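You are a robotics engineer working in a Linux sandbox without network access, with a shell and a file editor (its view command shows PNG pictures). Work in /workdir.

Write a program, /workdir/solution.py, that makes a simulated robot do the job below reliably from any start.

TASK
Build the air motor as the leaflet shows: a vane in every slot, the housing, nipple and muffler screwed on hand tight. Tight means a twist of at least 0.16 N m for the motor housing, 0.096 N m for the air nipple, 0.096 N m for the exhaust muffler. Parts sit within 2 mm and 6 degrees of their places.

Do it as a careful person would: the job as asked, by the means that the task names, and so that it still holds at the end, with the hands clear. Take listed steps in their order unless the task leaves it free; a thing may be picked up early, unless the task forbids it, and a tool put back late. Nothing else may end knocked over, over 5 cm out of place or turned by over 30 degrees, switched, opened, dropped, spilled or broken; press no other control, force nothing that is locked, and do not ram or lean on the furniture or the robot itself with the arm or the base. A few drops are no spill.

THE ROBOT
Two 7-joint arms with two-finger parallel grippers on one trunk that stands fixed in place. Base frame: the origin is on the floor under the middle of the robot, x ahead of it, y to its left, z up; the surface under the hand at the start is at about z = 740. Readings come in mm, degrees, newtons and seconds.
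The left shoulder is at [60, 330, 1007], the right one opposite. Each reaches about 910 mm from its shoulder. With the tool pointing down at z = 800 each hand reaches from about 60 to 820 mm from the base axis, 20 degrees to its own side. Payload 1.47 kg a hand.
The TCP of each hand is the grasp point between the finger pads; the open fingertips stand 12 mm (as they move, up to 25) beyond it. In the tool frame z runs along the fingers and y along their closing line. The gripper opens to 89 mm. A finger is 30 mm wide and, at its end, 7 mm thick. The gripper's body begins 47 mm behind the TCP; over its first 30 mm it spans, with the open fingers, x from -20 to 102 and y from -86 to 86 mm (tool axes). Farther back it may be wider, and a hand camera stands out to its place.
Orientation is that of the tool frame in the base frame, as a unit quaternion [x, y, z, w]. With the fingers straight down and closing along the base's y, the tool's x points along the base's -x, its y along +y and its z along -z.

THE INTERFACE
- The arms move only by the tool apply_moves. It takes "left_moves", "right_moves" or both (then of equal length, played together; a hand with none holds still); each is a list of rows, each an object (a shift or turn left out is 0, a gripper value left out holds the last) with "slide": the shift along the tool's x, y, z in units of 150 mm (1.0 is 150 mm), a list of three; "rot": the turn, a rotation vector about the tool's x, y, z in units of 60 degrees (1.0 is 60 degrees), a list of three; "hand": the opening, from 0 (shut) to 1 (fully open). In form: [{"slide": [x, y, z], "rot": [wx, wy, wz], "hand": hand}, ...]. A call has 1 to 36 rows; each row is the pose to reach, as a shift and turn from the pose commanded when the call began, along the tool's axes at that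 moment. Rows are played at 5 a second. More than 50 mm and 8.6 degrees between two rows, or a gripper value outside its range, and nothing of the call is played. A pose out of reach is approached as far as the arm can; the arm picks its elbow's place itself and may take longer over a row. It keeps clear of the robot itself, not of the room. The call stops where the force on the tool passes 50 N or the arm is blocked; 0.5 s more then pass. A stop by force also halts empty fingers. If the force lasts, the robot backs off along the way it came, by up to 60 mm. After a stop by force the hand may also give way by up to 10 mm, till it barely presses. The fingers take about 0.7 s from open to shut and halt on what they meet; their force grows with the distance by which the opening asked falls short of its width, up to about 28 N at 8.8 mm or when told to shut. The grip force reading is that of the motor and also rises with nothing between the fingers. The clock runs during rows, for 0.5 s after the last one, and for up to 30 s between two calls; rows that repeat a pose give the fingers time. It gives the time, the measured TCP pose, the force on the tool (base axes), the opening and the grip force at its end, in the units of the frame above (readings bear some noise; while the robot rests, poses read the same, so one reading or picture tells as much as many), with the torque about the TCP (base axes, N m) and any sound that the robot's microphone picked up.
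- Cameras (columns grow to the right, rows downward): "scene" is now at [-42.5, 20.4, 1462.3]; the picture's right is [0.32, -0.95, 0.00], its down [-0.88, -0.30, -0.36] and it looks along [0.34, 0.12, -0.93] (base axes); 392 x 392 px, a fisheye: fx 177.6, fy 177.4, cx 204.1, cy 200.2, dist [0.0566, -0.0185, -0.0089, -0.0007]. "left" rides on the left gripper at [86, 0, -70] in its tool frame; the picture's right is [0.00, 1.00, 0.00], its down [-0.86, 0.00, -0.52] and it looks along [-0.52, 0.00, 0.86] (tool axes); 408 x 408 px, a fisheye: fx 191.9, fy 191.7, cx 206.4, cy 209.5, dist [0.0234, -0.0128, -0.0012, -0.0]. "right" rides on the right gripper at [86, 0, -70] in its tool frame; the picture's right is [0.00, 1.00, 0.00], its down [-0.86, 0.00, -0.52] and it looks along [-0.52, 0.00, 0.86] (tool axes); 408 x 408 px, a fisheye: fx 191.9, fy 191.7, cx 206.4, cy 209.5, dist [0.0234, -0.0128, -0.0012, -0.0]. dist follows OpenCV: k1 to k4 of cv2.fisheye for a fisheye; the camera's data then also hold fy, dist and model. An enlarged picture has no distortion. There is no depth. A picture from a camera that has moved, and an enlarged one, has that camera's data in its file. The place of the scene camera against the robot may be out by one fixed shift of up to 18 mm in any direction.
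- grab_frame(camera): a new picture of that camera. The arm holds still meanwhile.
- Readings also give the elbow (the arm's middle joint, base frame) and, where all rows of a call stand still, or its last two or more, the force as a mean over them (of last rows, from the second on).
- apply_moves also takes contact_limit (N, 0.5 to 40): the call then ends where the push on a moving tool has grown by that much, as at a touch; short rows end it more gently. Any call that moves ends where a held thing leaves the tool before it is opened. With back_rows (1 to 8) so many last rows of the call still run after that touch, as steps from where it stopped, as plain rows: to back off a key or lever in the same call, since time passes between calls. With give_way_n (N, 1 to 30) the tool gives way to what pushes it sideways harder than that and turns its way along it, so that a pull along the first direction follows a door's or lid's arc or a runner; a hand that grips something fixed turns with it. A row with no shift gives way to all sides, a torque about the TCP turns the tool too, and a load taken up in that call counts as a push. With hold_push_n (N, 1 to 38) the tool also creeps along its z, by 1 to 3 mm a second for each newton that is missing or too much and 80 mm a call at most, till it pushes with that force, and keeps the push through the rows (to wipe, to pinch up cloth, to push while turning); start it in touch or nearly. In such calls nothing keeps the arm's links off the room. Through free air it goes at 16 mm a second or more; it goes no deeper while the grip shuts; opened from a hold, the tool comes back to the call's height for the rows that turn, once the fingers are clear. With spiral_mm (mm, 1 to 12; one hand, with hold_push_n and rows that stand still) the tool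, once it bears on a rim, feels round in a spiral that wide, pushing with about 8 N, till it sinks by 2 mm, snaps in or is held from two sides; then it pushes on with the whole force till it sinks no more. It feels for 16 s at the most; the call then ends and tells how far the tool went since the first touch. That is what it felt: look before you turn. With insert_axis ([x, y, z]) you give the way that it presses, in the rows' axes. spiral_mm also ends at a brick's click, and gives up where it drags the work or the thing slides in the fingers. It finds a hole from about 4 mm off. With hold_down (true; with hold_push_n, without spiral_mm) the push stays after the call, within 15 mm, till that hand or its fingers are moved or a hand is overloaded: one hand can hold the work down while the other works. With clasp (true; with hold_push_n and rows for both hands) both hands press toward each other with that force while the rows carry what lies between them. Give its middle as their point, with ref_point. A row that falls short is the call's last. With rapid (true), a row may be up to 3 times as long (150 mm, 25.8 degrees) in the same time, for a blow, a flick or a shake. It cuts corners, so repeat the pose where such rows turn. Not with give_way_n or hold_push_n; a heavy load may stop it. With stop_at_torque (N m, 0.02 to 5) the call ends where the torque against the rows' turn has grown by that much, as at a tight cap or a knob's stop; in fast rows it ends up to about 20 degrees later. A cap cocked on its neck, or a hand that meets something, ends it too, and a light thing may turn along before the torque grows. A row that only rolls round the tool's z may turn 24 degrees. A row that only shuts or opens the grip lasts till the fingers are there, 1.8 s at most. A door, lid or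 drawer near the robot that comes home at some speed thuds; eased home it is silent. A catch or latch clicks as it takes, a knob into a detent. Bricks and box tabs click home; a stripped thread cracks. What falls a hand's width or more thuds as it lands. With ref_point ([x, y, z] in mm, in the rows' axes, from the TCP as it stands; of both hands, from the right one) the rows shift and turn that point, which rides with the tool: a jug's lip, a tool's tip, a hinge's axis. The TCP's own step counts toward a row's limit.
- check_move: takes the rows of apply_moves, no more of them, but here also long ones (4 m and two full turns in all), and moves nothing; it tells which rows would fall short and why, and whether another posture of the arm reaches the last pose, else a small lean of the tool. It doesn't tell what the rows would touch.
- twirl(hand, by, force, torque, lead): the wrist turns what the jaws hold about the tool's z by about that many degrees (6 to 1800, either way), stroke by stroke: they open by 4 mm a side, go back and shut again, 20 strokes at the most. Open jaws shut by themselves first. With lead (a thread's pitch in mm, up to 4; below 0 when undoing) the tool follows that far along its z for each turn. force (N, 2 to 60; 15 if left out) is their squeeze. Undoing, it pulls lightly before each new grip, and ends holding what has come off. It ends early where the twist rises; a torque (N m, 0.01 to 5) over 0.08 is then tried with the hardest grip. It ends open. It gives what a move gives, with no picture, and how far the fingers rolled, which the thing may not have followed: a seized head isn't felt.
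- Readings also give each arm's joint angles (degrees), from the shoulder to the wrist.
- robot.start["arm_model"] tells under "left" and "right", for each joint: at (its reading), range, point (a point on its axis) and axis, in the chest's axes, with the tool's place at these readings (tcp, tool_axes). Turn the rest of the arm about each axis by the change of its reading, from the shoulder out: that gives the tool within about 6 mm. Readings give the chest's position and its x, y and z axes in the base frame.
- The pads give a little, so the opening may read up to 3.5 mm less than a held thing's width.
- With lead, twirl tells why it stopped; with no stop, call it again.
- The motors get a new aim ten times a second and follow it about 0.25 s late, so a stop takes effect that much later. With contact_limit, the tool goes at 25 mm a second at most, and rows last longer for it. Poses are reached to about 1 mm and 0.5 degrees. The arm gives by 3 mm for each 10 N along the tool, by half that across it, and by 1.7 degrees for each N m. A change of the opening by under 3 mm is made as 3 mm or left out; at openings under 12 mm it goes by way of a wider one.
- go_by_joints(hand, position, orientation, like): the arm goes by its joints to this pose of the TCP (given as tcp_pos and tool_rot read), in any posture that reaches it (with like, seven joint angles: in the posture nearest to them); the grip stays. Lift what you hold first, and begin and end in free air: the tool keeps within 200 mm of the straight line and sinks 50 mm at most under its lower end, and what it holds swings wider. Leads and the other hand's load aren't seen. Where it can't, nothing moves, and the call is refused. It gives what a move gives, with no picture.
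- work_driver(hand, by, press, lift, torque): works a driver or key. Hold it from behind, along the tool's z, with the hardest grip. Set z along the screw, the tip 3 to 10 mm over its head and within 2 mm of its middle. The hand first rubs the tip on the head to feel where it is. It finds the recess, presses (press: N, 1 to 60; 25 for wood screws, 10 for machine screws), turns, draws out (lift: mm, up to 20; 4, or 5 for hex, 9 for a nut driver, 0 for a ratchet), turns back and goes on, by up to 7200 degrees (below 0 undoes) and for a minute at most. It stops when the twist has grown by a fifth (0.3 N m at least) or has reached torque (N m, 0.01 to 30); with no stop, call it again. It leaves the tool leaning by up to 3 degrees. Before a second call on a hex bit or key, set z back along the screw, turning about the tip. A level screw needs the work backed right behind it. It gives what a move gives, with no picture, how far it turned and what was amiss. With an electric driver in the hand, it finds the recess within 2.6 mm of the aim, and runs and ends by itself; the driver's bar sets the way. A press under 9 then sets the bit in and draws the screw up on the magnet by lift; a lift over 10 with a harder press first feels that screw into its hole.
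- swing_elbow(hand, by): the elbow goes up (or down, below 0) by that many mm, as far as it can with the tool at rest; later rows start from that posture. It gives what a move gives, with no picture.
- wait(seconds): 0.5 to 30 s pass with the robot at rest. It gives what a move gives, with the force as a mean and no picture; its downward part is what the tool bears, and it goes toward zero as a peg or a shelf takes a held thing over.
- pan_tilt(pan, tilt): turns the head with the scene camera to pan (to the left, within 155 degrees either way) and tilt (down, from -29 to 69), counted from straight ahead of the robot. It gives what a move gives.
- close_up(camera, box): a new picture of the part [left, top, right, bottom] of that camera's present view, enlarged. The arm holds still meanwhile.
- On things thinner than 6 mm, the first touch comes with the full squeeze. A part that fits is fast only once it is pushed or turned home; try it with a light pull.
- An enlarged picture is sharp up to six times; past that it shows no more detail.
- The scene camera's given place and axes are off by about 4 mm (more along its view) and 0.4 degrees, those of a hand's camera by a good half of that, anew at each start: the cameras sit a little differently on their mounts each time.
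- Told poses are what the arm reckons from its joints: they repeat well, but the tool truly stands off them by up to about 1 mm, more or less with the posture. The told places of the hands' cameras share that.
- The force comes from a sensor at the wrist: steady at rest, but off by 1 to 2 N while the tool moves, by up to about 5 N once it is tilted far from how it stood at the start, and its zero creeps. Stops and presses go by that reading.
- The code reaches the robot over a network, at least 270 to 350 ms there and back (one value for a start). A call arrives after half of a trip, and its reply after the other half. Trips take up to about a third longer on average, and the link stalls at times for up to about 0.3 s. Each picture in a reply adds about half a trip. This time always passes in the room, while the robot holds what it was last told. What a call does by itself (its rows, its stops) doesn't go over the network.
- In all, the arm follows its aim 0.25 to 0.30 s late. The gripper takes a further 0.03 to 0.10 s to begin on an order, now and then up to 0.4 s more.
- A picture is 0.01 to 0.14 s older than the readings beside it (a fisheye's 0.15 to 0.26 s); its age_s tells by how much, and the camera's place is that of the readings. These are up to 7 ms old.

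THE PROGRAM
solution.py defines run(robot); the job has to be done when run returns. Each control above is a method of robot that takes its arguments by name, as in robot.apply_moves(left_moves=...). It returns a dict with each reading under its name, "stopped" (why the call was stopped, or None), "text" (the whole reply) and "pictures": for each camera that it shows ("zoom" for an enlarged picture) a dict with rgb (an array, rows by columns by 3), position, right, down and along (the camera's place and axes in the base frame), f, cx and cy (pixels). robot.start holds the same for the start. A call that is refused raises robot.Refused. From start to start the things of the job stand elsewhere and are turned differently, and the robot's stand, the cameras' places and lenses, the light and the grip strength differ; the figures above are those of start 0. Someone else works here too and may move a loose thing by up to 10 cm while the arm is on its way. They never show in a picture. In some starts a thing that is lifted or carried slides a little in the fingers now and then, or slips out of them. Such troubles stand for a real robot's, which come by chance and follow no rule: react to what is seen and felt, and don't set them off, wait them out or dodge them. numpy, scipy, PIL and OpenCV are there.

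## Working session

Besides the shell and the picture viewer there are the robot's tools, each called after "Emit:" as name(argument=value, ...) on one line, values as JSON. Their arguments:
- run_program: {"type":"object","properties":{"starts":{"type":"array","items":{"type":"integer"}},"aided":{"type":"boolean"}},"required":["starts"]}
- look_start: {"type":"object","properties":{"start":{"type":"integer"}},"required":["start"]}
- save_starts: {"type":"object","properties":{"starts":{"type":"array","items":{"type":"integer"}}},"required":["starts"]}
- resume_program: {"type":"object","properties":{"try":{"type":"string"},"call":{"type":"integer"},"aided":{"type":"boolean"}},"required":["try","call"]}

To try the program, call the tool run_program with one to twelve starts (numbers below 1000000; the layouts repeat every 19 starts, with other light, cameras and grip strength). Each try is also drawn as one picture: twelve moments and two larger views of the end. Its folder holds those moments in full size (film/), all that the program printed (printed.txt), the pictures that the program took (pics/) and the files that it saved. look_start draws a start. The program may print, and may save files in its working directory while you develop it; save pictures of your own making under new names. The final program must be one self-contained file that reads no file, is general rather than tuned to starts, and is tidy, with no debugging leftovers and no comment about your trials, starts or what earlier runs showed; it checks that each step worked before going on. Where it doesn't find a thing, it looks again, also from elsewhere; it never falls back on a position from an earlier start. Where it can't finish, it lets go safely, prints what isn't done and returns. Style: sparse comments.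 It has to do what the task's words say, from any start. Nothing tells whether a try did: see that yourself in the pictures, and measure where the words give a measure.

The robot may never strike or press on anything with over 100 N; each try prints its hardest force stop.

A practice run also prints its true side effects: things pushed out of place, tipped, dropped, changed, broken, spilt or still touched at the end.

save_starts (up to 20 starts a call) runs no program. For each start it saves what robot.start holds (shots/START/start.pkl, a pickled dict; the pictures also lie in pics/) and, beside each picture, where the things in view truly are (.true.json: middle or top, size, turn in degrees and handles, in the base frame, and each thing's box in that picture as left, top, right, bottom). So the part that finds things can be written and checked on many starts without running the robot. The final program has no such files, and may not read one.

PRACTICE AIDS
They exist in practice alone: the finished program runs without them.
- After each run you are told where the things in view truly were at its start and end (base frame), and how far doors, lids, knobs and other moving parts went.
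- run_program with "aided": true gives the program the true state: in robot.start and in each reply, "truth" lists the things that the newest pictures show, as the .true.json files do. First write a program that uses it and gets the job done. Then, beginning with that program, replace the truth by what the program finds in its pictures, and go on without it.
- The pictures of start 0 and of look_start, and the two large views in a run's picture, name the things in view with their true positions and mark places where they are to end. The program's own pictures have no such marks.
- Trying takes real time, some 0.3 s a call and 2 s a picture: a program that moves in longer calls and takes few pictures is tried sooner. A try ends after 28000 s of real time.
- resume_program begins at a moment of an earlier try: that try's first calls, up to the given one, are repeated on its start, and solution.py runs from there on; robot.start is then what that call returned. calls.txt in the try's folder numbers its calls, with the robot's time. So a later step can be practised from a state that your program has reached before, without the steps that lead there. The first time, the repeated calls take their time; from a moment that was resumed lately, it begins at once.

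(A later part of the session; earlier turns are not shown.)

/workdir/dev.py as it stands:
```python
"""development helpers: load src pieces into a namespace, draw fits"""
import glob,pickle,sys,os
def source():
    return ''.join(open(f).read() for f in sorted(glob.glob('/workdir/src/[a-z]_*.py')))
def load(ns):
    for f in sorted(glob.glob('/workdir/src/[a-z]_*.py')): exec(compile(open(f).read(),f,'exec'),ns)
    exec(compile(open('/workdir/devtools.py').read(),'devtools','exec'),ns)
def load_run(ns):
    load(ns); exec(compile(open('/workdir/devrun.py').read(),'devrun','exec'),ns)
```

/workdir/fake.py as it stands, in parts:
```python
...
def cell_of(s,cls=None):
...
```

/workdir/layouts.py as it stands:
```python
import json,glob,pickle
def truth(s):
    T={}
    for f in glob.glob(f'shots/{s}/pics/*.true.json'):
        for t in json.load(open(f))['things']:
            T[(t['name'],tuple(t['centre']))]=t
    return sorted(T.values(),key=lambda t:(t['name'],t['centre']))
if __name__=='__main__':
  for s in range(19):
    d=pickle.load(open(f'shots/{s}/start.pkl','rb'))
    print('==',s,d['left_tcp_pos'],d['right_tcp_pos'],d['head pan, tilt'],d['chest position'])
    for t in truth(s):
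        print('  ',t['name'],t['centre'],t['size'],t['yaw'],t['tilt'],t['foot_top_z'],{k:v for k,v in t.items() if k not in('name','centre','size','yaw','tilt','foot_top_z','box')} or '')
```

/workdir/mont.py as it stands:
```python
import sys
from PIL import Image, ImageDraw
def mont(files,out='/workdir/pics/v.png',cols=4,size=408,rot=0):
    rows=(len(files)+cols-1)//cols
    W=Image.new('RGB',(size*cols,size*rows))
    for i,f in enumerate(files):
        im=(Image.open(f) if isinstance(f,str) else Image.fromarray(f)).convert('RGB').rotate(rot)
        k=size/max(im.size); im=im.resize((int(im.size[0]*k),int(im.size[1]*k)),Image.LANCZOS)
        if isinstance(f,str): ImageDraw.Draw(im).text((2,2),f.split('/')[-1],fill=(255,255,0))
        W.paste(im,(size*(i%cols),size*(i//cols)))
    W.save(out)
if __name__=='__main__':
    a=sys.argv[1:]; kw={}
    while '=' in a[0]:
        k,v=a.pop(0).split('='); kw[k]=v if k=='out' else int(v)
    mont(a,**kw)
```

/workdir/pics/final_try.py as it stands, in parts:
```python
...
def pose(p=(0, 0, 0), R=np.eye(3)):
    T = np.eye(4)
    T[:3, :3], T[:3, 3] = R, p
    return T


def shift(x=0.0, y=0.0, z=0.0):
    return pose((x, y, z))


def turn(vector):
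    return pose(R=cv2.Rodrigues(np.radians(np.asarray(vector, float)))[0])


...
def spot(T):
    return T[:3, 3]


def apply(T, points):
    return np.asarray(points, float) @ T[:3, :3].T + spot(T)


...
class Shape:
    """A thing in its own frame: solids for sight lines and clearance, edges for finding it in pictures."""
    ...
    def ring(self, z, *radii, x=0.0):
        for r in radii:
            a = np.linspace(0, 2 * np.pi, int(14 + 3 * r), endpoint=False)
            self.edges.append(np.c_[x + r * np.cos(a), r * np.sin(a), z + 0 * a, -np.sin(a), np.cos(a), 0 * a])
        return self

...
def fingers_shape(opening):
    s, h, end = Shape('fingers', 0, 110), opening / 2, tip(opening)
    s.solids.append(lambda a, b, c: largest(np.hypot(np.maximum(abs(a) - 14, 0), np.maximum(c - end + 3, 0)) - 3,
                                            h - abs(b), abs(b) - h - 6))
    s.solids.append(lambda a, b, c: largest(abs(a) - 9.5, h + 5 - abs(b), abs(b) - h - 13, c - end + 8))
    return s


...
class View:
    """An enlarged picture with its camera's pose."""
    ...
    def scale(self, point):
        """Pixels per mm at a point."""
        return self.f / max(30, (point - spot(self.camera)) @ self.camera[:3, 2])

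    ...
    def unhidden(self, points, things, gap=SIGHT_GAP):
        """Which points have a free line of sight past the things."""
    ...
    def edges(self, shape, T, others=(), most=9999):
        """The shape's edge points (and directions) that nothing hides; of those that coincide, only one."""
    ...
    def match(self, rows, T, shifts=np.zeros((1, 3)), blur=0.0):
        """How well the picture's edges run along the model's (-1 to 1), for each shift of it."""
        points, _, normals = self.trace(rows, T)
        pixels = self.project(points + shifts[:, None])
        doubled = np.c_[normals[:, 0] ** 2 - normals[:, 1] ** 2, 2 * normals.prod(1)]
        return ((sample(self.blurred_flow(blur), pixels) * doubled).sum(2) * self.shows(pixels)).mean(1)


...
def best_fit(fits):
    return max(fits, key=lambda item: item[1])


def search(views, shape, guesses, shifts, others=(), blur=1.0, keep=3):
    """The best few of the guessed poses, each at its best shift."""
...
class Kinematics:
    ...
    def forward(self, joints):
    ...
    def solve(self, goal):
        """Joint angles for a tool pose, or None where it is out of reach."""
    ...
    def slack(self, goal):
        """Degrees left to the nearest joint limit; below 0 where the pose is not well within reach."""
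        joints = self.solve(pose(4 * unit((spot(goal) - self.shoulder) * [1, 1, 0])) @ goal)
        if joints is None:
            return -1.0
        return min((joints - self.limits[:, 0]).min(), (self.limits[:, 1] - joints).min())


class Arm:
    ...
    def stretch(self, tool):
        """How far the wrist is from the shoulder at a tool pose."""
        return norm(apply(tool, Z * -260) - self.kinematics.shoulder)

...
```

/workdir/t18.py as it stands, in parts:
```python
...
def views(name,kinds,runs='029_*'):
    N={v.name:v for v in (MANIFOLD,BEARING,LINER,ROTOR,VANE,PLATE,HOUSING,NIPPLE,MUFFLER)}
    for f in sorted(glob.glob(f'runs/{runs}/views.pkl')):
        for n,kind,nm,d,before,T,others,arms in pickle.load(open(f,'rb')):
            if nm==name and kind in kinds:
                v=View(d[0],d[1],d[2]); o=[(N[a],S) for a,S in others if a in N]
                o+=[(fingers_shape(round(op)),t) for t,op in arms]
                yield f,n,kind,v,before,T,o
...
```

```bash
cd /workdir && grep -E "SEAT|plan vane" runs/043_start71/log.txt | cut -c1-150; awk '/===== 5 /,/===== 6 /' runs/043_start71/log.txt | grep -v slid | sed 's/stopped in row.*//' | cut -c1-150 | tail -22; ls runs/043_start71/o40[0-5]*; python3 mont.py cols=3 size=440 runs/043_start71/o197.jpg runs/043_start71/o199.jpg runs/043_start71/o231.jpg runs/043_start71/o405.jpg runs/043_start71/o425.jpg runs/043_start71/o435.jpg
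```

```text
[112 208s] SEAT bearing 26.16 26.0
[133 247s] SEAT liner 34.45 34.0
[153 286s] SEAT rotor 27.22 26.6
[153 286s] plan vane left [419.62 414.73 796.02] h0.1 z(0.0,-0.0) [543.00 73.36 835.61] h-15.2 z(-0.0,0.1)
[176 328s] SEAT vane 7.44 7.6
[176 328s] plan vane left [419.67 378.73 796.02] h0.1 z(0.0,-0.0) [542.48 73.31 835.58] h-15.2 z(-0.0,-0.0)
[259 453s] plan vane left [405.64 148.03 767.19] h-70.5 z(16.6,-46.8) [336.19 138.91 782.38] h-180.0 z(28.6,0.0)
[292 535s] plan vane left [362.73 130.01 792.14] h-87.8 z(-0.0,0.0) [525.76 56.47 835.56] h-74.9 z(-0.0,-0.2)
[314 582s] SEAT vane 8.15 7.6
[314 582s] plan vane left [419.71 342.73 796.03] h0.1 z(0.0,-0.0) [541.99 72.94 835.41] h-14.6 z(-0.0,-0.3)
[336 618s] SEAT vane 7.45 7.6
[336 618s] plan vane left [419.75 306.73 796.03] h0.1 z(0.0,-0.0) [542.28 74.66 835.54] h-14.1 z(0.0,-0.2)
[359 654s] SEAT vane 6.86 7.6
[359 654s] plan vane left [419.80 270.73 796.03] h0.1 z(0.0,-0.0) [513.38 101.64 840.66] h106.0 z(-0.1,-0.1)
[382 692s] SEAT vane 8.01 7.6
[382 692s] plan vane right [401.84 234.71 796.04] h-179.9 z(0.0,-0.0) [498.07 84.54 835.56] h164.2 z(-0.0,-0.1)
[405 734s] SEAT vane 8.34 7.6
[435 798s] SEAT end plate 73.08 70.0
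[477 885s] SEAT end plate 70.57 70.0
[508 943s] SEAT bearing 77.48 76.0
[528 984s] SEAT housing 27.19 27.3
[596 1106s] SEAT housing 22.73 22.6
[618 1147s] SEAT nipple 17.42 17.7
[708 1299s] SEAT nipple 13.87 13.8
[728 1339s] SEAT muffler 17.8 17.7
[816 1484s] SEAT muffler 14.11 13.8
[269 485s] grip off [-0.79 -0.44 -1.89] [-0.1 -0.1 -0.4] F [-1.1  0.   4.2] 10.4 
[273 497s] held vane 0.89 [361.90 138.81 772.17] h-89.3 z(-1.9,0.5) d [ 1.86 -0.18  1.24] r [ 0.2 -1.7 -0.6]
[275 501s] lower off [-0.07  0.16  4.61] [ 0.2 -0.   0.1] F [-0.2  0.6  0.4] 0.62 
[281 510s] confirm vane 0.83 [362.10 138.92 738.38] h-91.0 z(0.3,0.5) d [ 0.04 -2.76 -1.62] r [ -0.6  -0.2 -91. ]
[292 535s] inspect vane 0.86 [362.43 138.96 740.28] h-87.8 z(-0.1,0.1) seed [362.1  138.92 738.38]
[292 535s] plan vane left [362.73 130.01 792.14] h-87.8 z(-0.0,0.0) [525.76 56.47 835.56] h-74.9 z(-0.0,-0.2)
[296 554s] see vane 0.97 [362.29 139.25 740.00] h-90.7 z(0.1,0.0) d [-0.1   0.25  0.  ] r [-0.   0.1 -2.9]
[298 558s] down off [-0.4   0.04 -0.24] [0.  0.2 0. ] F [ 0.   0.9 -0.4] 
[299 560s] grip off [-0.4  -0.06 -0.14] [0.  0.2 0. ] F [-0.1  0.8 -0.4] 3.0 
[303 569s] held vane 0.83 [529.36 89.02 836.36] h45.3 z(0.1,0.2) d [-0.41 -0.    0.07] r [ 0.  -0.1  0. ]
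[304 569s] see manifold 0.94 [519.96 79.47 739.62] h90.0 z(0.0,0.3) d [ 0.07  0.08 -0.02] r [-0.1 -0.   0.1]
[305 569s] see rotor 0.95 [519.65 78.77 766.22] h-135.0 z(0.0,0.3) d [-0.82  0.32 26.6 ] r [-0.   0.  -0.1]
[305 569s] align off [-0.63 -0.5   0.18] [0.1 0.1 0.2] F [ 0.   1.  -0.9] 0.83 
[307 573s] see manifold 0.93 [519.99 79.47 739.56] h90.0 z(0.0,0.3) d [ 0.03 -0.   -0.06] r [0. 0. 0.]
[308 573s] see rotor 0.97 [519.74 78.63 766.16] h-134.9 z(0.0,0.3) d [-0.95  0.26 26.6 ] r [-0.  -0.   0.1]
[308 573s] align off [-0.32 -0.18  0.04] [0.1 0.1 0.1] F [ 0.4  0.9 -1. ] 0.4 
[309 579s] lower off [0.25 0.22 1.64] [0.1 0.1 0.1] F [-0.8  1.1  2.1] 16.74 
[312 582s] see manifold 0.92 [519.95 79.35 739.55] h90.0 z(0.0,0.3) d [-0.04 -0.11 -0.01] r [-0.  0. -0.]
[313 582s] see rotor 0.80 [519.53 78.47 766.15] h-134.6 z(0.0,0.3) d [-1.    0.44 26.6 ] r [ 0.  -0.   0.3]
[314 582s] see vane 0.90 [529.32 88.70 774.25] h45.3 z(0.5,0.8) d [-14.13  -0.18   8.15] r [-0.5  0.5 -0.1]
[314 582s] SEAT vane 8.15 7.6
[314 582s] ===== 6 vane 3 [-105.  -27.  125.   53.] [-119.   85.  136.  -57.]
runs/043_start71/o403.jpg
runs/043_start71/o404.jpg
runs/043_start71/o405.jpg
```

View /workdir/pics/v.png

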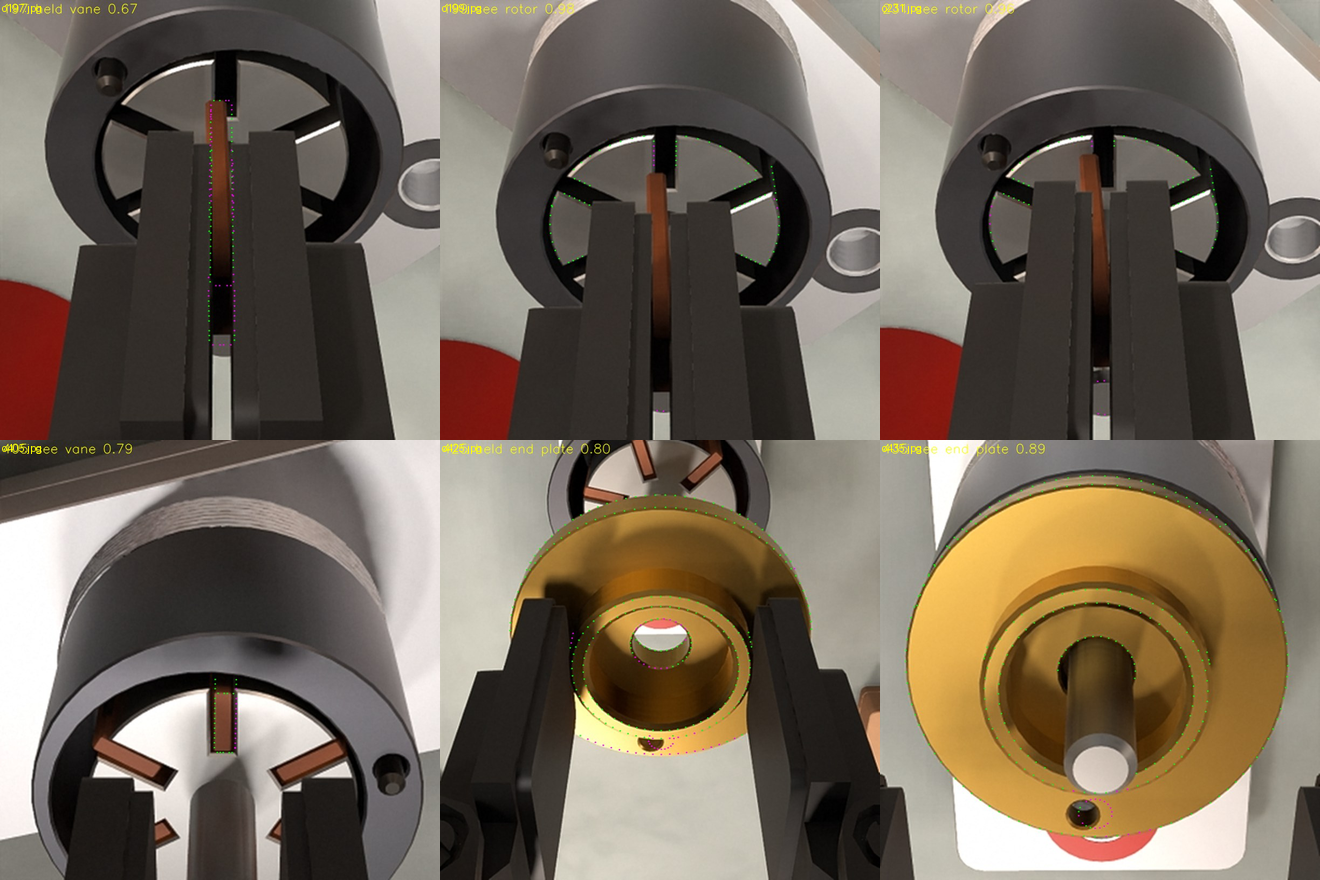

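```bash
cd /workdir && cat devtools.py | head -60; ls runs/*/views.pkl | wc -l
```

```text
import pickle
from PIL import Image
np.set_printoptions(precision=2,suppress=True,linewidth=200)
def show(T): return f'[{T[0,3]:.2f} {T[1,3]:.2f} {T[2,3]:.2f}] h{heading(T[:3,0]):.1f} z({np.degrees(T[0,2]):.1f},{np.degrees(T[1,2]):.1f})'
def draw(view,items,k=2,others=(),text=None):
    im=cv2.resize(view.rgb,None,fx=k,fy=k,interpolation=cv2.INTER_CUBIC)
    for i,(shape,T) in enumerate(items):
        rows=view.edges(shape,T,[o for j,o in enumerate(items) if j!=i]+list(others))
        if not len(rows): continue
        P,uv,n=view.trace(rows,T); off,ok=view.nearest_edges(uv,n,2)
        for p,o,e in zip(uv,ok,off):
            cv2.circle(im,tuple(((p+.5)*k*16-8).astype(int).tolist()),14,(0,255,0) if o and abs(e)<1 else (255,0,255),-1,cv2.LINE_AA,4)
    if text: cv2.putText(im,text,(4,12*k),0,.4*k,(255,255,0),1,cv2.LINE_AA)
    return im
def dump(view): return (dict(rgb=view.rgb,f=view.f,cx=view.centre[0],cy=view.centre[1]),view.camera,[f.astype(np.float32) for f in view.fingers])
def tune(build,p,groups,free,reaches=(3,2,1,.6,.4)):
    """groups: list of [views,T,spread,others]; fits params and the poses jointly"""
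    from scipy.optimize import least_squares
    p=dict(p)
    for reach in reaches:
        M=[]; s=build(p)
        for gi,g in enumerate(groups):
            for v in g[0]:
                eye=apply(inv(g[1]),spot(v.camera)); allr=s.outline(eye); vis=v.edges(s,g[1],g[3])
                keep={r.tobytes() for r in vis}; idx=np.array([i for i,r in enumerate(allr) if r.tobytes() in keep],int)
                if len(idx)<5: continue
                P,uv,n=v.trace(allr[idx],g[1]); w=max(2,reach*v.scale(spot(g[1]))); off,ok=v.nearest_edges(uv,n,w)
                base=allr[idx][ok][:,:3]; dP=[]
                for k in free:
                    for h in(1e-4,-1e-4):
                        o=build({**p,k:p[k]+h}).outline(eye)
                        if len(o)==len(allr): break
                    dP.append((o[idx][ok][:,:3]-base)/h)
                M.append((gi,v,base,np.array(dP).reshape(len(free),-1,3),(uv+n*off[:,None])[ok],n[ok],w/3))
        def poses(x): return [pose(spot(g[1])+d[:3],(turn(d[3:])@g[1])[:3,:3]) for g,d in zip(groups,x[len(free):].reshape(-1,6))]
        def res(x):
            T=poses(x); o=[]
            for gi,v,base,dP,e,n,w in M:
                r=((v.project(apply(T[gi],base+np.tensordot(x[:len(free)],dP,1)))-e)*n).sum(1)
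                o.append(np.sign(r)*w*np.sqrt(np.log1p((r/w)**2)))
            return np.concatenate(o+[x[:len(free)]/3]+[3*d/np.array(g[2]) for g,d in zip(groups,x[len(free):].reshape(-1,6))])
        x=least_squares(res,np.zeros(len(free)+6*len(groups)),max_nfev=10).x
        for k,d in zip(free,x): p[k]+=d
        for g,T in zip(groups,poses(x)): g[1]=T
    print({k:round(float(v),2) for k,v in p.items()})
    return p
def note(*a,**k): pass
89
```

```bash
cd /workdir && cat > t31.py <<'E'
from fake import *
import glob,sys
def undump(d): return View(d[0],d[1],d[2])
SH={s.name:s for s in (VANE,PLATE,LINER)}
for f in sorted(glob.glob('runs/04[13]*/views.pkl')):
    out=[]
    for rec in pickle.load(open(f,'rb')):
        if rec[1]!='held' or rec[2] not in sys.argv[1:]: continue
        n,kind,name,d,T0,T,others,arms=rec; shape=SH[name]; view=undump(d)
        tool,op=min(arms,key=lambda a:norm(spot(a[0])-spot(T))); axes=tool[:3,:3]; local=inv(tool)@T0
        if shape is VANE:
            if abs(local[1,1])<0.7: continue
            base=view.match(view.edges(shape,T),T)[0]
            slid=[tool@shift(z=z)@turn(X*a)@local for z,a in product((0,3),(-2,0,2))]
            S,sc=best_fit(fit([view],shape,S,(1.5,0.1,1.5,1.5,1.5,0.3),[],1,axes=axes) for S in slid)
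            low=lambda A: max(apply(inv(tool)@A,[(0,0,0),(0,0,35.6)]),key=lambda p:p[2])
            out.append(f'{n}:{base:.2f}>{sc:.2f}{(low(S)-low(T)).round(1)}')
        else:
            level=36 if shape is LINER else 6
            hole=Shape('hole').ring(level,2.65,x=PIN_X).edges[0]
            vis=view.unhidden(apply(T,hole[:,:3]),[(fingers_shape(round(op)),tool)]).mean()
            A=np.arange(-15,15.1,.5); sc=[view.match(hole,T@turn(Z*a),blur=view.scale(spot(T))*.2)[0] for a in A]
            out.append(f'{n}:{name[0]} vis{vis:.1f} {A[np.argmax(sc)]} {max(sc):.2f}/{sc[30]:.2f}')
    print(f[5:16],'; '.join(out),flush=True)
E
python3 t31.py liner 'end plate' & python3 t31.py vane > /tmp/v.txt; wait; cat /tmp/v.txt
```

```text
041_start68 79:l vis1.0 3.5 0.66/0.20; 83:l vis1.0 3.5 0.67/0.14; 292:e vis1.0 1.0 0.28/0.24; 296:e vis1.0 1.0 0.28/0.25
041_start69 128:l vis1.0 0.0 0.71/0.71; 131:l vis1.0 -0.5 0.76/0.75; 327:e vis1.0 0.0 0.48/0.48; 330:e vis1.0 0.0 0.46/0.46
041_start70 89:l vis1.0 0.0 0.73/0.73; 92:l vis1.0 0.0 0.74/0.74; 272:e vis1.0 -0.5 0.53/0.51; 275:e vis1.0 0.0 0.52/0.52
043_start71 123:l vis1.0 1.5 0.75/0.56; 127:l vis1.0 1.5 0.75/0.55; 416:e vis1.0 -4.0 0.29/0.06; 419:e vis1.0 -5.5 0.29/-0.01; 425:e vis1.0 -5.0 0.49/0.08; 468:e vis1.0 -15.0 0.08/0.06; 471:e vis1.0 -15.0 0.09/0.07
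043_start73 79:l vis1.0 -0.5 0.39/0.34; 83:l vis1.0 -0.5 0.32/0.32; 256:e vis1.0 0.0 0.48/0.48; 260:e vis1.0 -0.5 0.55/0.55
043_start75 116:l vis1.0 0.5 0.91/0.90; 119:l vis1.0 0.5 0.93/0.92; 340:e vis1.0 0.0 0.34/0.34; 343:e vis1.0 0.0 0.45/0.45
043_start76 100:l vis1.0 -0.5 0.60/0.58; 103:l vis1.0 -0.5 0.62/0.60; 430:e vis0.0 6.0 0.00/0.00; 433:e vis0.0 -15.0 0.00/0.00
043_start77 72:l vis1.0 -1.0 0.89/0.84; 75:l vis1.0 -1.0 0.88/0.83; 288:e vis0.0 -15.0 0.00/0.00; 291:e vis0.0 -15.0 0.00/0.00
043_start78 77:l vis1.0 -1.5 0.84/0.66; 81:l vis1.0 -1.5 0.84/0.69; 263:e vis1.0 2.0 0.30/0.22; 267:e vis1.0 2.0 0.30/0.21
043_start79 98:l vis1.0 0.0 0.40/0.40; 101:l vis1.0 -0.5 0.40/0.40; 440:e vis1.0 0.0 0.63/0.63; 443:e vis1.0 0.0 0.64/0.64
043_start80 96:l vis1.0 0.0 0.48/0.48; 99:l vis1.0 -0.5 0.51/0.51; 308:e vis1.0 -15.0 0.13/0.03; 311:e vis1.0 -15.0 0.14/0.03
043_start81 110:l vis1.0 0.0 0.91/0.91; 113:l vis1.0 0.0 0.92/0.92; 317:e vis1.0 1.0 0.16/0.10; 320:e vis1.0 1.0 0.17/0.11
043_start82 127:l vis1.0 0.5 0.84/0.80; 130:l vis1.0 0.5 0.86/0.84; 313:e vis0.4 0.0 0.20/0.20; 316:e vis0.4 0.0 0.22/0.22
041_start68 154:0.37>0.44[-1.5  0.1  2.2]; 177:0.37>0.45[-0.1 -0.1  0.1]; 199:0.38>0.46[-0.1 -0.2  0.1]; 223:0.32>0.44[-0.1 -0.3  0.1]; 245:0.46>0.47[-0.3  0.1  0.4]; 268:0.31>0.45[ 0.1 -0.3 -0.1]
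041_start69 169:0.31>0.45[-0.1 -0.4  0.2]; 178:0.25>0.37[-0.  -0.3  0.1]; 197:0.31>0.46[-0.  -0.2  0. ]; 206:0.24>0.43[-0.2 -0.4  0.3]; 225:0.27>0.44[-0.1 -0.1  0.1]; 233:0.24>0.34[ 0.1 -0.  -0.1]; 252:0.29>0.42[ 0.1 -0.3 -0.1]; 274:0.33>0.45[-0.1 -0.2  0.1]; 296:0.61>0.64[-0.2  0.   0.3]
041_start70 130:0.79>0.80[-0.1 -0.1  0.1]; 152:0.85>0.88[-0.1  0.   0.1]; 175:0.75>0.78[-0.  0.  0.]; 197:0.80>0.83[-0.  -0.1  0.1]; 219:0.71>0.73[-0.1  0.1  0.1]; 241:0.77>0.69[-0.1 -0.2  0.2]
043_start71 164:0.84>0.84[ 0.1 -0.  -0.1]; 188:0.82>0.89[-2.3 -0.   3.5]; 197:0.67>0.69[-0.3 -0.1  0.4]; 238:0.60>0.66[-0.7 -0.1  0.9]; 303:0.83>0.84[-0.2 -0.1  0.2]; 325:0.80>0.80[ 0. -0. -0.]; 347:0.76>0.76[-0.1 -0.1  0.2]; 371:0.81>0.81[-0.2 -0.1  0.3]; 393:0.39>0.49[-1.4  0.4  1.9]
043_start73 122:0.12>0.31[-0.  -1.1  0.2]; 145:0.22>0.32[ 0.  -0.3  0. ]; 167:0.19>0.26[ 0.7 -1.2  3.4]; 189:0.22>0.31[-0.2 -0.1  0.2]; 211:0.20>0.40[-0.5 -1.1  0.7]; 233:0.86>0.86[-0.  0.  0.]
043_start75 190:0.45>0.63[-0.  -0.1  0. ]; 213:0.56>0.67[-0.  0. -0.]; 222:0.50>0.61[ 0. -0. -0.]; 241:0.49>0.68[-0.  -0.1  0.1]; 263:0.45>0.57[ 0.1 -0.  -0.1]; 285:0.55>0.66[-0.1  0.   0.1]; 309:0.55>0.56[-0.4 -0.1  2.5]
043_start76 141:0.42>0.56[1.  0.1 3.1]; 164:0.53>0.63[-0.1 -0.1  0.2]; 190:0.44>0.52[-0.1 -0.1  0.3]; 236:0.44>0.45[ 0.2 -0.  -0.3]; 380:0.42>0.47[-0.1  0.   0.1]; 406:0.39>0.54[-0.  -0.   0.1]
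043_start77 112:0.38>0.51[-0.2  0.2  0.3]; 142:0.46>0.56[-0.4  0.   0.6]; 165:0.39>0.44[-0.1  0.3  0.1]; 188:0.48>0.61[-0.1  0.2  0.2]; 210:0.75>0.78[-0.4  0.1  0.5]; 256:0.56>0.65[-0.1  0.2  0.2]
043_start78 118:0.60>0.75[-0.1 -0.   0.1]; 140:0.65>0.74[-0.1 -0.1  0.1]; 162:0.52>0.57[-0.2  0.1  0.2]; 184:0.61>0.74[-0.1 -0.1  0.2]; 206:0.27>0.47[-0.3  1.1  0.5]; 229:0.62>0.62[ 0.1  0.3 -0.3]
043_start79 138:0.36>0.44[ 0.2 -0.2 -0.3]; 161:0.36>0.40[-0.2  1.4  3.4]; 184:0.51>0.53[-0.2  0.   0.3]; 209:0.55>0.56[-0.1 -0.1  0.1]; 388:0.63>0.63[ 0.  -0.1 -0. ]; 418:0.68>0.70[-0.2 -0.1  0.3]
043_start80 157:0.56>0.66[-0.6  0.1  0.8]; 166:0.49>0.58[ 0.   0.1 -0.1]; 185:0.63>0.73[-0.1  0.1  0.1]; 208:0.62>0.71[-0.1  0.1  0.1]; 230:0.67>0.74[-0.4  0.   0.5]; 252:0.53>0.60[ 0.1  0.2 -0.2]; 274:0.61>0.65[-0.1  0.   0.3]
043_start81 150:0.77>0.78[-0.3 -0.   0.3]; 172:0.73>0.76[-0.1  0.   0.2]; 194:0.73>0.74[-0.3 -0.1  0.4]; 217:0.73>0.76[-0.2 -0.1  0.3]; 225:0.64>0.69[-0.3 -0.   3.1]; 244:0.74>0.76[-0.1 -0.   0.1]; 258:0.75>0.78[-0.2 -0.1  0.2]; 283:0.60>0.67[-0.2  0.3  0.3]
043_start82 169:0.21>0.27[-0.2 -0.7  0.2]; 191:0.28>0.35[-0.1  0.2  0.1]; 213:0.29>0.41[-0.4  1.2  0.4]; 235:0.19>0.34[-0.3  1.3  0.3]; 257:0.47>0.62[-0.1 -0.2  0.2]; 279:0.58>0.65[-0.4  0.3  0.5]
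```

```bash
cd /workdir && for f in runs/0{32,41,43}*/log.txt; do awk -v f=$(dirname $f|cut -c6-) '/=====/{if(o!="")print f,name,o; o=""; name=$5 $6; v=($5=="vane")} v&&/ lower /{s=$0; sub(/.*F \[[^]]*\] /,"",s); split(s,a," "); if(a[1]>36||o!="")o=o" "a[1]} v&&/TROUBLE/{if(o!="")o=o" T"}' $f; done
```

```text
032_start52 vane2  43.96 15.81
041_start69 vane1  43.88 15.85
041_start69 vane2  43.99 19.71
041_start69 vane3  44.09 16.42
043_start71 vane2  46.93 46.85 46.66 46.79 46.35 46.65 46.5 46.53 46.44 46.65 2.57 T 0.62 16.74
043_start75 vane2  40.54 20.78
043_start80 vane1  45.24 16.1
043_start81 vane4  42.7 20.39
043_start81 vane5  43.35 16.29
```

```bash
cd /workdir && grep -h -B3 -A2 SHORT runs/043_start7[679]/log.txt | grep -E "SHORT|plan" | cut -c1-200; awk '/===== 8 /,/===== 9 /' runs/043_start76/log.txt | grep -v slid | sed 's/stopped in row.*//' | cut -c1-130 | head -60
```

```text
[184 367s] SHORT right [669.49 -49.09 884.90] h-90.3 z(0.1,15.1) [594.20 130.90 919.10] h-145.9 z(12.2,8.3) [-136.9 -115.3    2.1   74.7  175.3  124.4 -175.4]
[256 515s] SHORT right [691.54 -31.89 888.99] h-29.4 z(0.2,-0.2) [568.00 169.30 889.30] h0.3 z(0.2,0.0) [42.9 69.4  9.1 21.2 -8.6 89.5 45.9]
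[400 841s] SHORT right [690.25 -8.22 888.35] h30.0 z(0.1,-0.2) [680.80 0.80 921.80] h27.9 z(0.0,0.0) [-142.2  -69.4  125.4   23.2   50.2   96.3   -9. ]
[602 1138s] SHORT left [501.09 -147.97 827.09] h-150.7 z(29.6,16.7) [459.80 -110.20 901.00] h-138.6 z(-1.5,-1.4) [175.5 -69.  -90.2  86.4 -67.3  90.  -56.6]
[824 2196s] plan nipple right [758.35 -164.31 766.49] h-46.9 z(0.1,-0.1) [591.75 -77.99 766.49] h-90.0 z(-0.0,-0.1)
[826 2221s] SHORT right [758.35 -164.31 806.49] h-46.9 z(0.1,-0.1) [754.30 -172.80 891.50] h-40.0 z(0.5,0.1) [-159.7  -75.   116.9   17.4   60.2   96.2   44.7]
[838 2249s] SHORT right [591.70 -77.80 801.27] h-90.0 z(0.2,-0.3) [756.50 -165.20 870.80] h-46.7 z(0.2,-0.2) [13.  69.7  1.8 23.5 -2.  86.7 60.4]
[1001 2559s] SHORT left [672.32 -148.77 825.70] h-165.1 z(38.4,10.3) [581.80 -87.20 897.20] h-117.9 z(-7.3,-14.1) [175.3 -76.  -91.   65.8 -63.6  85.8 -56.3]
[247 494s] ===== 8 vane 5 [ -19.  -42.   -6. -112.] [ -0.  52.  54. -91.]
[247 494s] STATE 
[247 494s] plan vane right [568.78 171.13 796.03] h0.0 z(0.0,-0.0) [691.03 -31.74 835.75] h-29.7 z(0.1,-0.2)
[251 506s] see vane 0.87 [560.66 170.99 743.89] h0.0 z(-0.2,-0.1) d [  0.87 -54.13   3.9 ] r [ 0.1 -0.2 -0. ]
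[253 511s] down off [ 0.1  -0.17  0.27] [ 0.1 -0.2 -0.3] F [ 0.4 -0.2  0.3] 
[254 512s] grip off [ 0.1  -0.17  0.37] [ 0.1 -0.2  0.3] F [ 0.2 -0.5  0.6] 2.6 
[256 515s] SHORT right [691.54 -31.89 888.99] h-29.4 z(0.2,-0.2) [568.00 169.30 889.30] h0.3 z(0.2,0.0) [42.9 69.4  9.1 21.2 -8.6 
[259 518s] SOUND ['heard: thud']
[259 518s] STOP 
[262 530s] TROUBLE the vane is not in the fingers as it was
[264 531s] see manifold 0.92 [670.36 -19.37 739.58] h90.1 z(-0.1,0.1) d [-0.31  0.82 -0.25] r [ 0.  -0.   0.1]
[265 531s] see rotor 0.86 [670.32 -19.94 766.18] h150.4 z(-0.2,0.1) d [-0.63 -0.02 26.6 ] r [ 0. -0.  0.]
[266 531s] see vane 0.62 [683.50 -27.54 775.65] h-29.7 z(0.1,0.5) d [-15.25   0.1    9.42] r [-0.4  0.3 -0.1]
[266 531s] SEAT vane None 7.6
[273 545s] see manifold 0.93 [670.38 -19.70 739.43] h89.9 z(-0.2,0.2) d [ 0.02 -0.33 -0.15] r [-0.  -0.  -0.2]
[274 545s] see rotor 0.88 [670.73 -19.99 766.03] h150.5 z(-0.2,0.2) d [-0.35 -0.43 26.6 ] r [-0.   0.   0.3]
[275 545s] see vane 0.48 [682.85 -27.20 773.34] h-29.6 z(-0.2,0.1) d [-14.13   0.32   7.25] r [ 0.1 -0.1 -0.1]
[275 545s] SEAT vane None 7.6
[278 551s] TROUBLE the vane is not on its seat
[290 565s] inspect vane 0.00 [683.07 -26.96 779.68] h-29.5 z(-0.2,0.2) seed [683.07 -26.96 779.68]
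[294 583s] confirm vane 0.00 [650.98 -158.81 747.42] h90.0 z(0.0,-53.8) d [-28.6   16.73  -6.58] r [ 54.3 -54.3  77.6]
[295 583s] confirm vane 0.00 [662.81 -15.62 808.71] h166.7 z(2.3,9.7) d [-20.21  11.29  68.71] r [  1.7  14.5 166.1]
[296 583s] confirm vane 0.84 [517.85 81.38 744.90] h34.3 z(32.2,-47.3) d [-10.54  18.67   4.9 ] r [84.3 25.4 27.9]
[308 633s] inspect vane 0.90 [515.46 83.43 740.82] h33.2 z(31.4,-47.9) seed [517.85  81.38 744.9 ]
[308 633s] plan vane left [532.37 57.63 770.36] h-56.8 z(-15.7,24.0) [525.02 4.97 770.85] h-60.0 z(24.8,-43.0)
[312 654s] see vane 0.82 [515.98 82.46 741.45] h33.7 z(31.8,-47.7) d [ 0.52 -0.97 -0.05] r [-0.1 -0.   0.5]
[314 659s] down off [-0.49 -0.59 -0.43] [0.  0.2 0.3] F [ 0.   0.8 -0.3] 
[318 665s] touch off [ 0.01  0.21 -1.13] [ 0.  -0.3 -0.3] F [-1.6  1.8  3.4] 
[320 668s] grip off [-0.19 -0.79 -1.33] [-0.3 -0.1 -0.4] F [-2.   0.4  3.6] 10.6 
[324 676s] held vane 0.71 [540.67 -22.65 775.32] h29.9 z(-2.5,4.2) d [1.48 0.04 0.08] r [-0.1  5.  -0. ]
[326 681s] lower off [1.47 1.   6.28] [ 0.  -0.1  0.3] F [-0.1  1.6  0. ] 2.28 
[332 692s] confirm vane 0.87 [541.09 -18.58 747.36] h-151.6 z(0.1,0.4) d [-0.82  5.9   7.36] r [  -0.3   -0.5 -151.6]
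[343 717s] inspect vane 0.82 [542.08 -19.71 739.50] h-151.7 z(-0.3,0.1) seed [541.09 -18.58 747.36]
[343 717s] plan vane right [549.92 -15.42 792.14] h28.3 z(-0.0,-0.0) [690.54 -8.02 835.29] h30.5 z(0.2,-0.2)
[347 736s] see vane 0.88 [542.06 -19.87 740.00] h-150.2 z(0.0,-0.0) d [ 0.07 -0.18 -0.  ] r [0.  0.  1.5]
[349 740s] down off [-0.28  0.2   0.26] [ 0.  -0.1  0.3] F [ 0.4 -0.6  0.9] 
[350 742s] grip off [-0.28  0.1   0.36] [ 0.  -0.1  0.3] F [ 0.6 -0.2  0.6] 2.6 
[352 743s] SOUND ['heard: thud']
[352 743s] STOP 
[352 746s] TROUBLE the right arm stopped on its way: 
[358 753s] confirm vane 0.81 [542.32 -18.72 740.01] h-149.7 z(-0.3,-0.2) d [-0.36  3.05  0.01] r [   0.5    0.2 -149.7]
[369 777s] inspect vane 0.79 [542.06 -18.23 739.70] h-150.3 z(0.0,0.0) seed [542.32 -18.72 740.01]
[369 777s] plan vane right [549.88 -13.76 792.14] h29.7 z(-0.0,-0.0) [690.54 -8.02 835.29] h30.5 z(0.2,-0.2)
[373 796s] see vane 0.91 [542.33 -18.25 740.00] h-149.4 z(-0.0,0.0) d [ 0.26 -0.03 -0.  ] r [-0.  -0.   0.9]
[375 801s] down off [-0.07  0.05  0.46] [ 0.  -0.   0.2] F [ 0.5 -0.5  0.8] 
[376 802s] grip off [-0.17  0.05  0.46] [ 0. -0. -0.] F [ 0.5 -0.4  0.3] 2.6 
[380 810s] held vane 0.42 [683.34 -27.31 836.04] h150.2 z(0.0,0.1) d [-0.05  0.   -0.04] r [ 0.  -0.6  0. ]
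[381 810s] see manifold 0.93 [670.44 -19.96 739.60] h90.0 z(-0.2,0.1) d [ 0.06 -0.26  0.17] r [ 0.  -0.   0.1]
[382 810s] see rotor 0.96 [670.41 -20.33 766.20] h150.2 z(-0.2,0.1) d [-0.43 -0.06 26.6 ] r [ 0.  -0.  -0.4]
[382 810s] align off [ 0.65  0.14 -0.25] [ 0.   0.2 -0. ] F [ 0.7 -0.4  0.5] 0.47 
[384 814s] see manifold 0.94 [670.46 -20.11 739.70] h90.0 z(-0.2,0.1) d [ 0.02 -0.15  0.1 ] r [ 0. -0.  0.]
[385 814s] see rotor 0.94 [670.48 -20.54 766.31] h150.2 z(-0.2,0.1) d [-0.49 -0.12 26.6 ] r [-0.  0. -0.]
[385 814s] align off [ 0.23 -0.14  0.13] [0.1 0.3 0. ] F [ 0.4 -0.4  0.4] 0.09 
[386 819s] lower off [ 0.13 -0.01  0.53] [ 0.1 -0.1  0. ] F [-0.3 -0.6  2.7] 15.63 
[389 823s] see manifold 0.95 [670.19 -20.06 739.70] h89.9 z(-0.2,0.1) d [-0.27  0.05 -0.  ] r [ 0.   0.  -0.1]
[390 823s] see rotor 0.79 [670.03 -20.38 766.30] h150.1 z(-0.2,0.1) d [-0.37  0.05 26.6 ] r [ 0. -0. -0.]
[391 823s] see vane 0.81 [682.79 -28.21 775.85] h149.3 z(0.3,0.0) d [-15.     0.42   9.49] r [ 0.1  0.6 -0.8]
[391 823s] SEAT vane 9.49 7.6
[391 823s] ===== 9 vane 6 [-151.   59.  142.  -81.] [-130.  -68.  114.   37.]
```

```bash
cd /workdir && cat > solution.py <<'E'
def run(robot):
    print(robot.start['text'][:1500])
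E
```

```text
(no output)
```

Emit:
resume_program(try="043_start76", call=256)

```text
start 76: the program ran to its end; ended at 516 s after 0 calls; force stops 0; side effects: motor vane5 is still touched; picture: runs/044_start76/film.png
truly, at the start (base frame, mm): motor bearing middle [680.0, -233.0, 768.0], turned -90.0 degrees; motor bearing middle [680.0, -289.0, 768.0], turned -90.0 degrees; cylinder liner middle [516.0, 429.0, 758.0], turned -164.0 degrees; slotted rotor middle [559.0, -49.0, 780.0], turned -48.0 degrees; rotor vane middle [560.0, 315.0, 762.0], turned 0.0 degrees; rotor vane middle [560.0, 279.0, 762.0], turned 0.0 degrees; rotor vane middle [560.0, 243.0, 762.0], turned 0.0 degrees; rotor vane middle [560.0, 207.0, 762.0], turned 0.0 degrees; rotor vane middle [560.0, 171.0, 762.0], turned 0.0 degrees; end plate middle [765.0, 365.0, 747.0], turned 85.0 degrees; motor housing middle [468.0, -106.0, 774.0], turned 153.0 degrees; air nipple middle [545.0, -195.0, 748.0], turned 137.0 degrees; exhaust muffler middle [571.0, -130.0, 748.0], turned -61.0 degrees; motor manifold middle [670.0, -20.0, 777.0], turned -90.0 degrees
truly, at the end (base frame, mm): motor bearing middle [670.0, -20.0, 770.0], turned -93.0 degrees; motor bearing middle [680.0, -289.0, 768.0], turned -90.0 degrees; cylinder liner middle [669.0, -20.0, 792.0], turned -91.0 degrees; slotted rotor middle [670.0, -20.0, 806.0], turned 60.0 degrees; rotor vane middle [658.0, -27.0, 792.0], turned -149.0 degrees; rotor vane middle [670.0, -5.0, 792.0], turned 89.0 degrees; rotor vane middle [657.0, -13.0, 792.0], turned -29.0 degrees; rotor vane middle [558.0, 169.0, 855.0], turned 0.0 degrees; rotor vane middle [560.0, 135.0, 762.0], turned 0.0 degrees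; end plate middle [765.0, 365.0, 747.0], turned 85.0 degrees; motor housing middle [468.0, -106.0, 774.0], turned 153.0 degrees; air nipple middle [545.0, -195.0, 748.0], turned 137.0 degrees; exhaust muffler middle [571.0, -130.0, 748.0], turned -61.0 degrees; motor manifold middle [670.0, -20.0, 777.0], turned -90.0 degrees; motor leaflet middle [925.0, 199.0, 873.0], turned -89.0 degrees; filter lid middle [545.0, 650.0, 754.0], turned -90.0 degrees
t: 515.4
left_tcp_pos: [300.7, 450.4, 1000.5]
left_tool_rot: [-0.706, 0.708, 0.0, 0.0]
left_ft_force: [0.0, 0.9, -0.5]
left_ft_torque: [-0.14, 0.0, 0.01]
left_opening: 88.8
left_grasp_force: 0.0
left_joint angles: [-18.9, -42.4, -6.0, 146.8, -4.2, 75.5, -112.3]
left_elbow: [-92.1, 283.7, 1259.0]
right_tcp_pos: [568.1, 169.4, 889.8]
right_tool_rot: [1.0, 0.003, 0.002, 0.0]
right_ft_force: [0.2, -0.2, 0.2]
right_ft_torque: [0.02, 0.02, -0.02]
right_opening: 2.6
right_grasp_force: 24.4
right_joint angles: [42.9, 69.4, 9.1, 21.2, -8.6, 89.5, 45.9]
right_elbow: [268.9, -125.1, 1062.0]
right hand out of reach, approached as far as the arm can: row 4 (row 4: the arm is stretched; short by 11.0 mm and 0.0 degrees)
right joints allow a turn about the tool's z of: [130.0, -220.0]
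chest position: [-0.1, 0.0, 1007.1]
chest axes: [[1.0, 0.0, 0.0], [0.0, 1.0, 0.0], [0.0, 0.0, 1.0]]
head pan, tilt: [8.9, 44.1]
```

```bash
cd /workdir && cat > t32.py <<'E'
from fake import *
import glob,re
c=cell_of(0); a=c.arms[1]; K=a.kinematics
print(K.limits.T, K.shoulder); T,P,A=K.forward(K.at); print(apply(inv(T),P).round(1)); print(P.round(1))
for yaw,pitch in((0,0),(90,0),(-90,0),(0,30),(180,30)):
  o=[]
  for r in range(700,900,2):
    T=pose(K.shoulder*[1,1,0]+(r*.85,r*.527,890))@aim(yaw,pitch); s=K.slack(T)
    if s>6: o=[r,round(a.stretch(T),1),K.solve(T).round(),round(s)]
  print(yaw,pitch,o)
for f in glob.glob('runs/0[34]*/log.txt'):
    for l in open(f):
        m=re.search(r'SHORT (\w+) .*\[([-\d. ]+)\]$',l)
        if m:
            j=np.array(m[2].split(),float); arm=c.arms[m[1]=='right']
            if len(j)==7 and j[3]<40: print(f[5:16],j,round(arm.stretch(arm.kinematics.forward(j)[0]),1))
E
python3 t32.py
```

```text
[[-175. -116. -175.   -3. -175.  -95. -175.]
 [ 175.  118.  175.  181.  175.  178.  175.]] [  59.87 -330.02 1007.  ]
[[ 371.3 -161.6   42.9]
 [ 371.3 -161.6   42.9]
 [ 382.1 -285.7 -222.3]
 [ 339.1 -259.2 -236.4]
 [  57.5  -49.7 -246.8]
 [  57.5  -49.7 -246.8]
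 [  -0.1    0.1 -149.8]]
[[  59.9 -330.  1007. ]
 [  59.9 -330.  1007. ]
 [  48.2 -454.3 1272.1]
 [  91.2 -427.8 1286.4]
 [ 373.1 -218.7 1297.5]
 [ 373.1 -218.7 1297.5]
 [ 430.9 -169.  1200.7]]
0 0 [708, np.float64(722.4), array([  32.,   61.,    0.,   35.,   -0.,   83., -148.]), 27]
90 0 [708, np.float64(722.4), array([ 32.,  61.,   0.,  36.,  -0.,  83., 122.]), 30]
-90 0 [708, np.float64(722.4), array([ 32.,  61.,   0.,  35.,   0.,  83., -58.]), 29]
0 30 [812, np.float64(713.2), array([  37.,   66.,   -4.,   37.,  -17.,   54., -137.]), 32]
180 30 []
043_start79 [-159.7  -75.   116.9   17.4   60.2   96.2   44.7] 724.6
043_start79 [13.  69.7  1.8 23.5 -2.  86.7 60.4] 726.1
043_start76 [42.9 69.4  9.1 21.2 -8.6 89.5 45.9] 726.0
043_start76 [-142.2  -69.4  125.4   23.2   50.2   96.3   -9. ] 724.9
```

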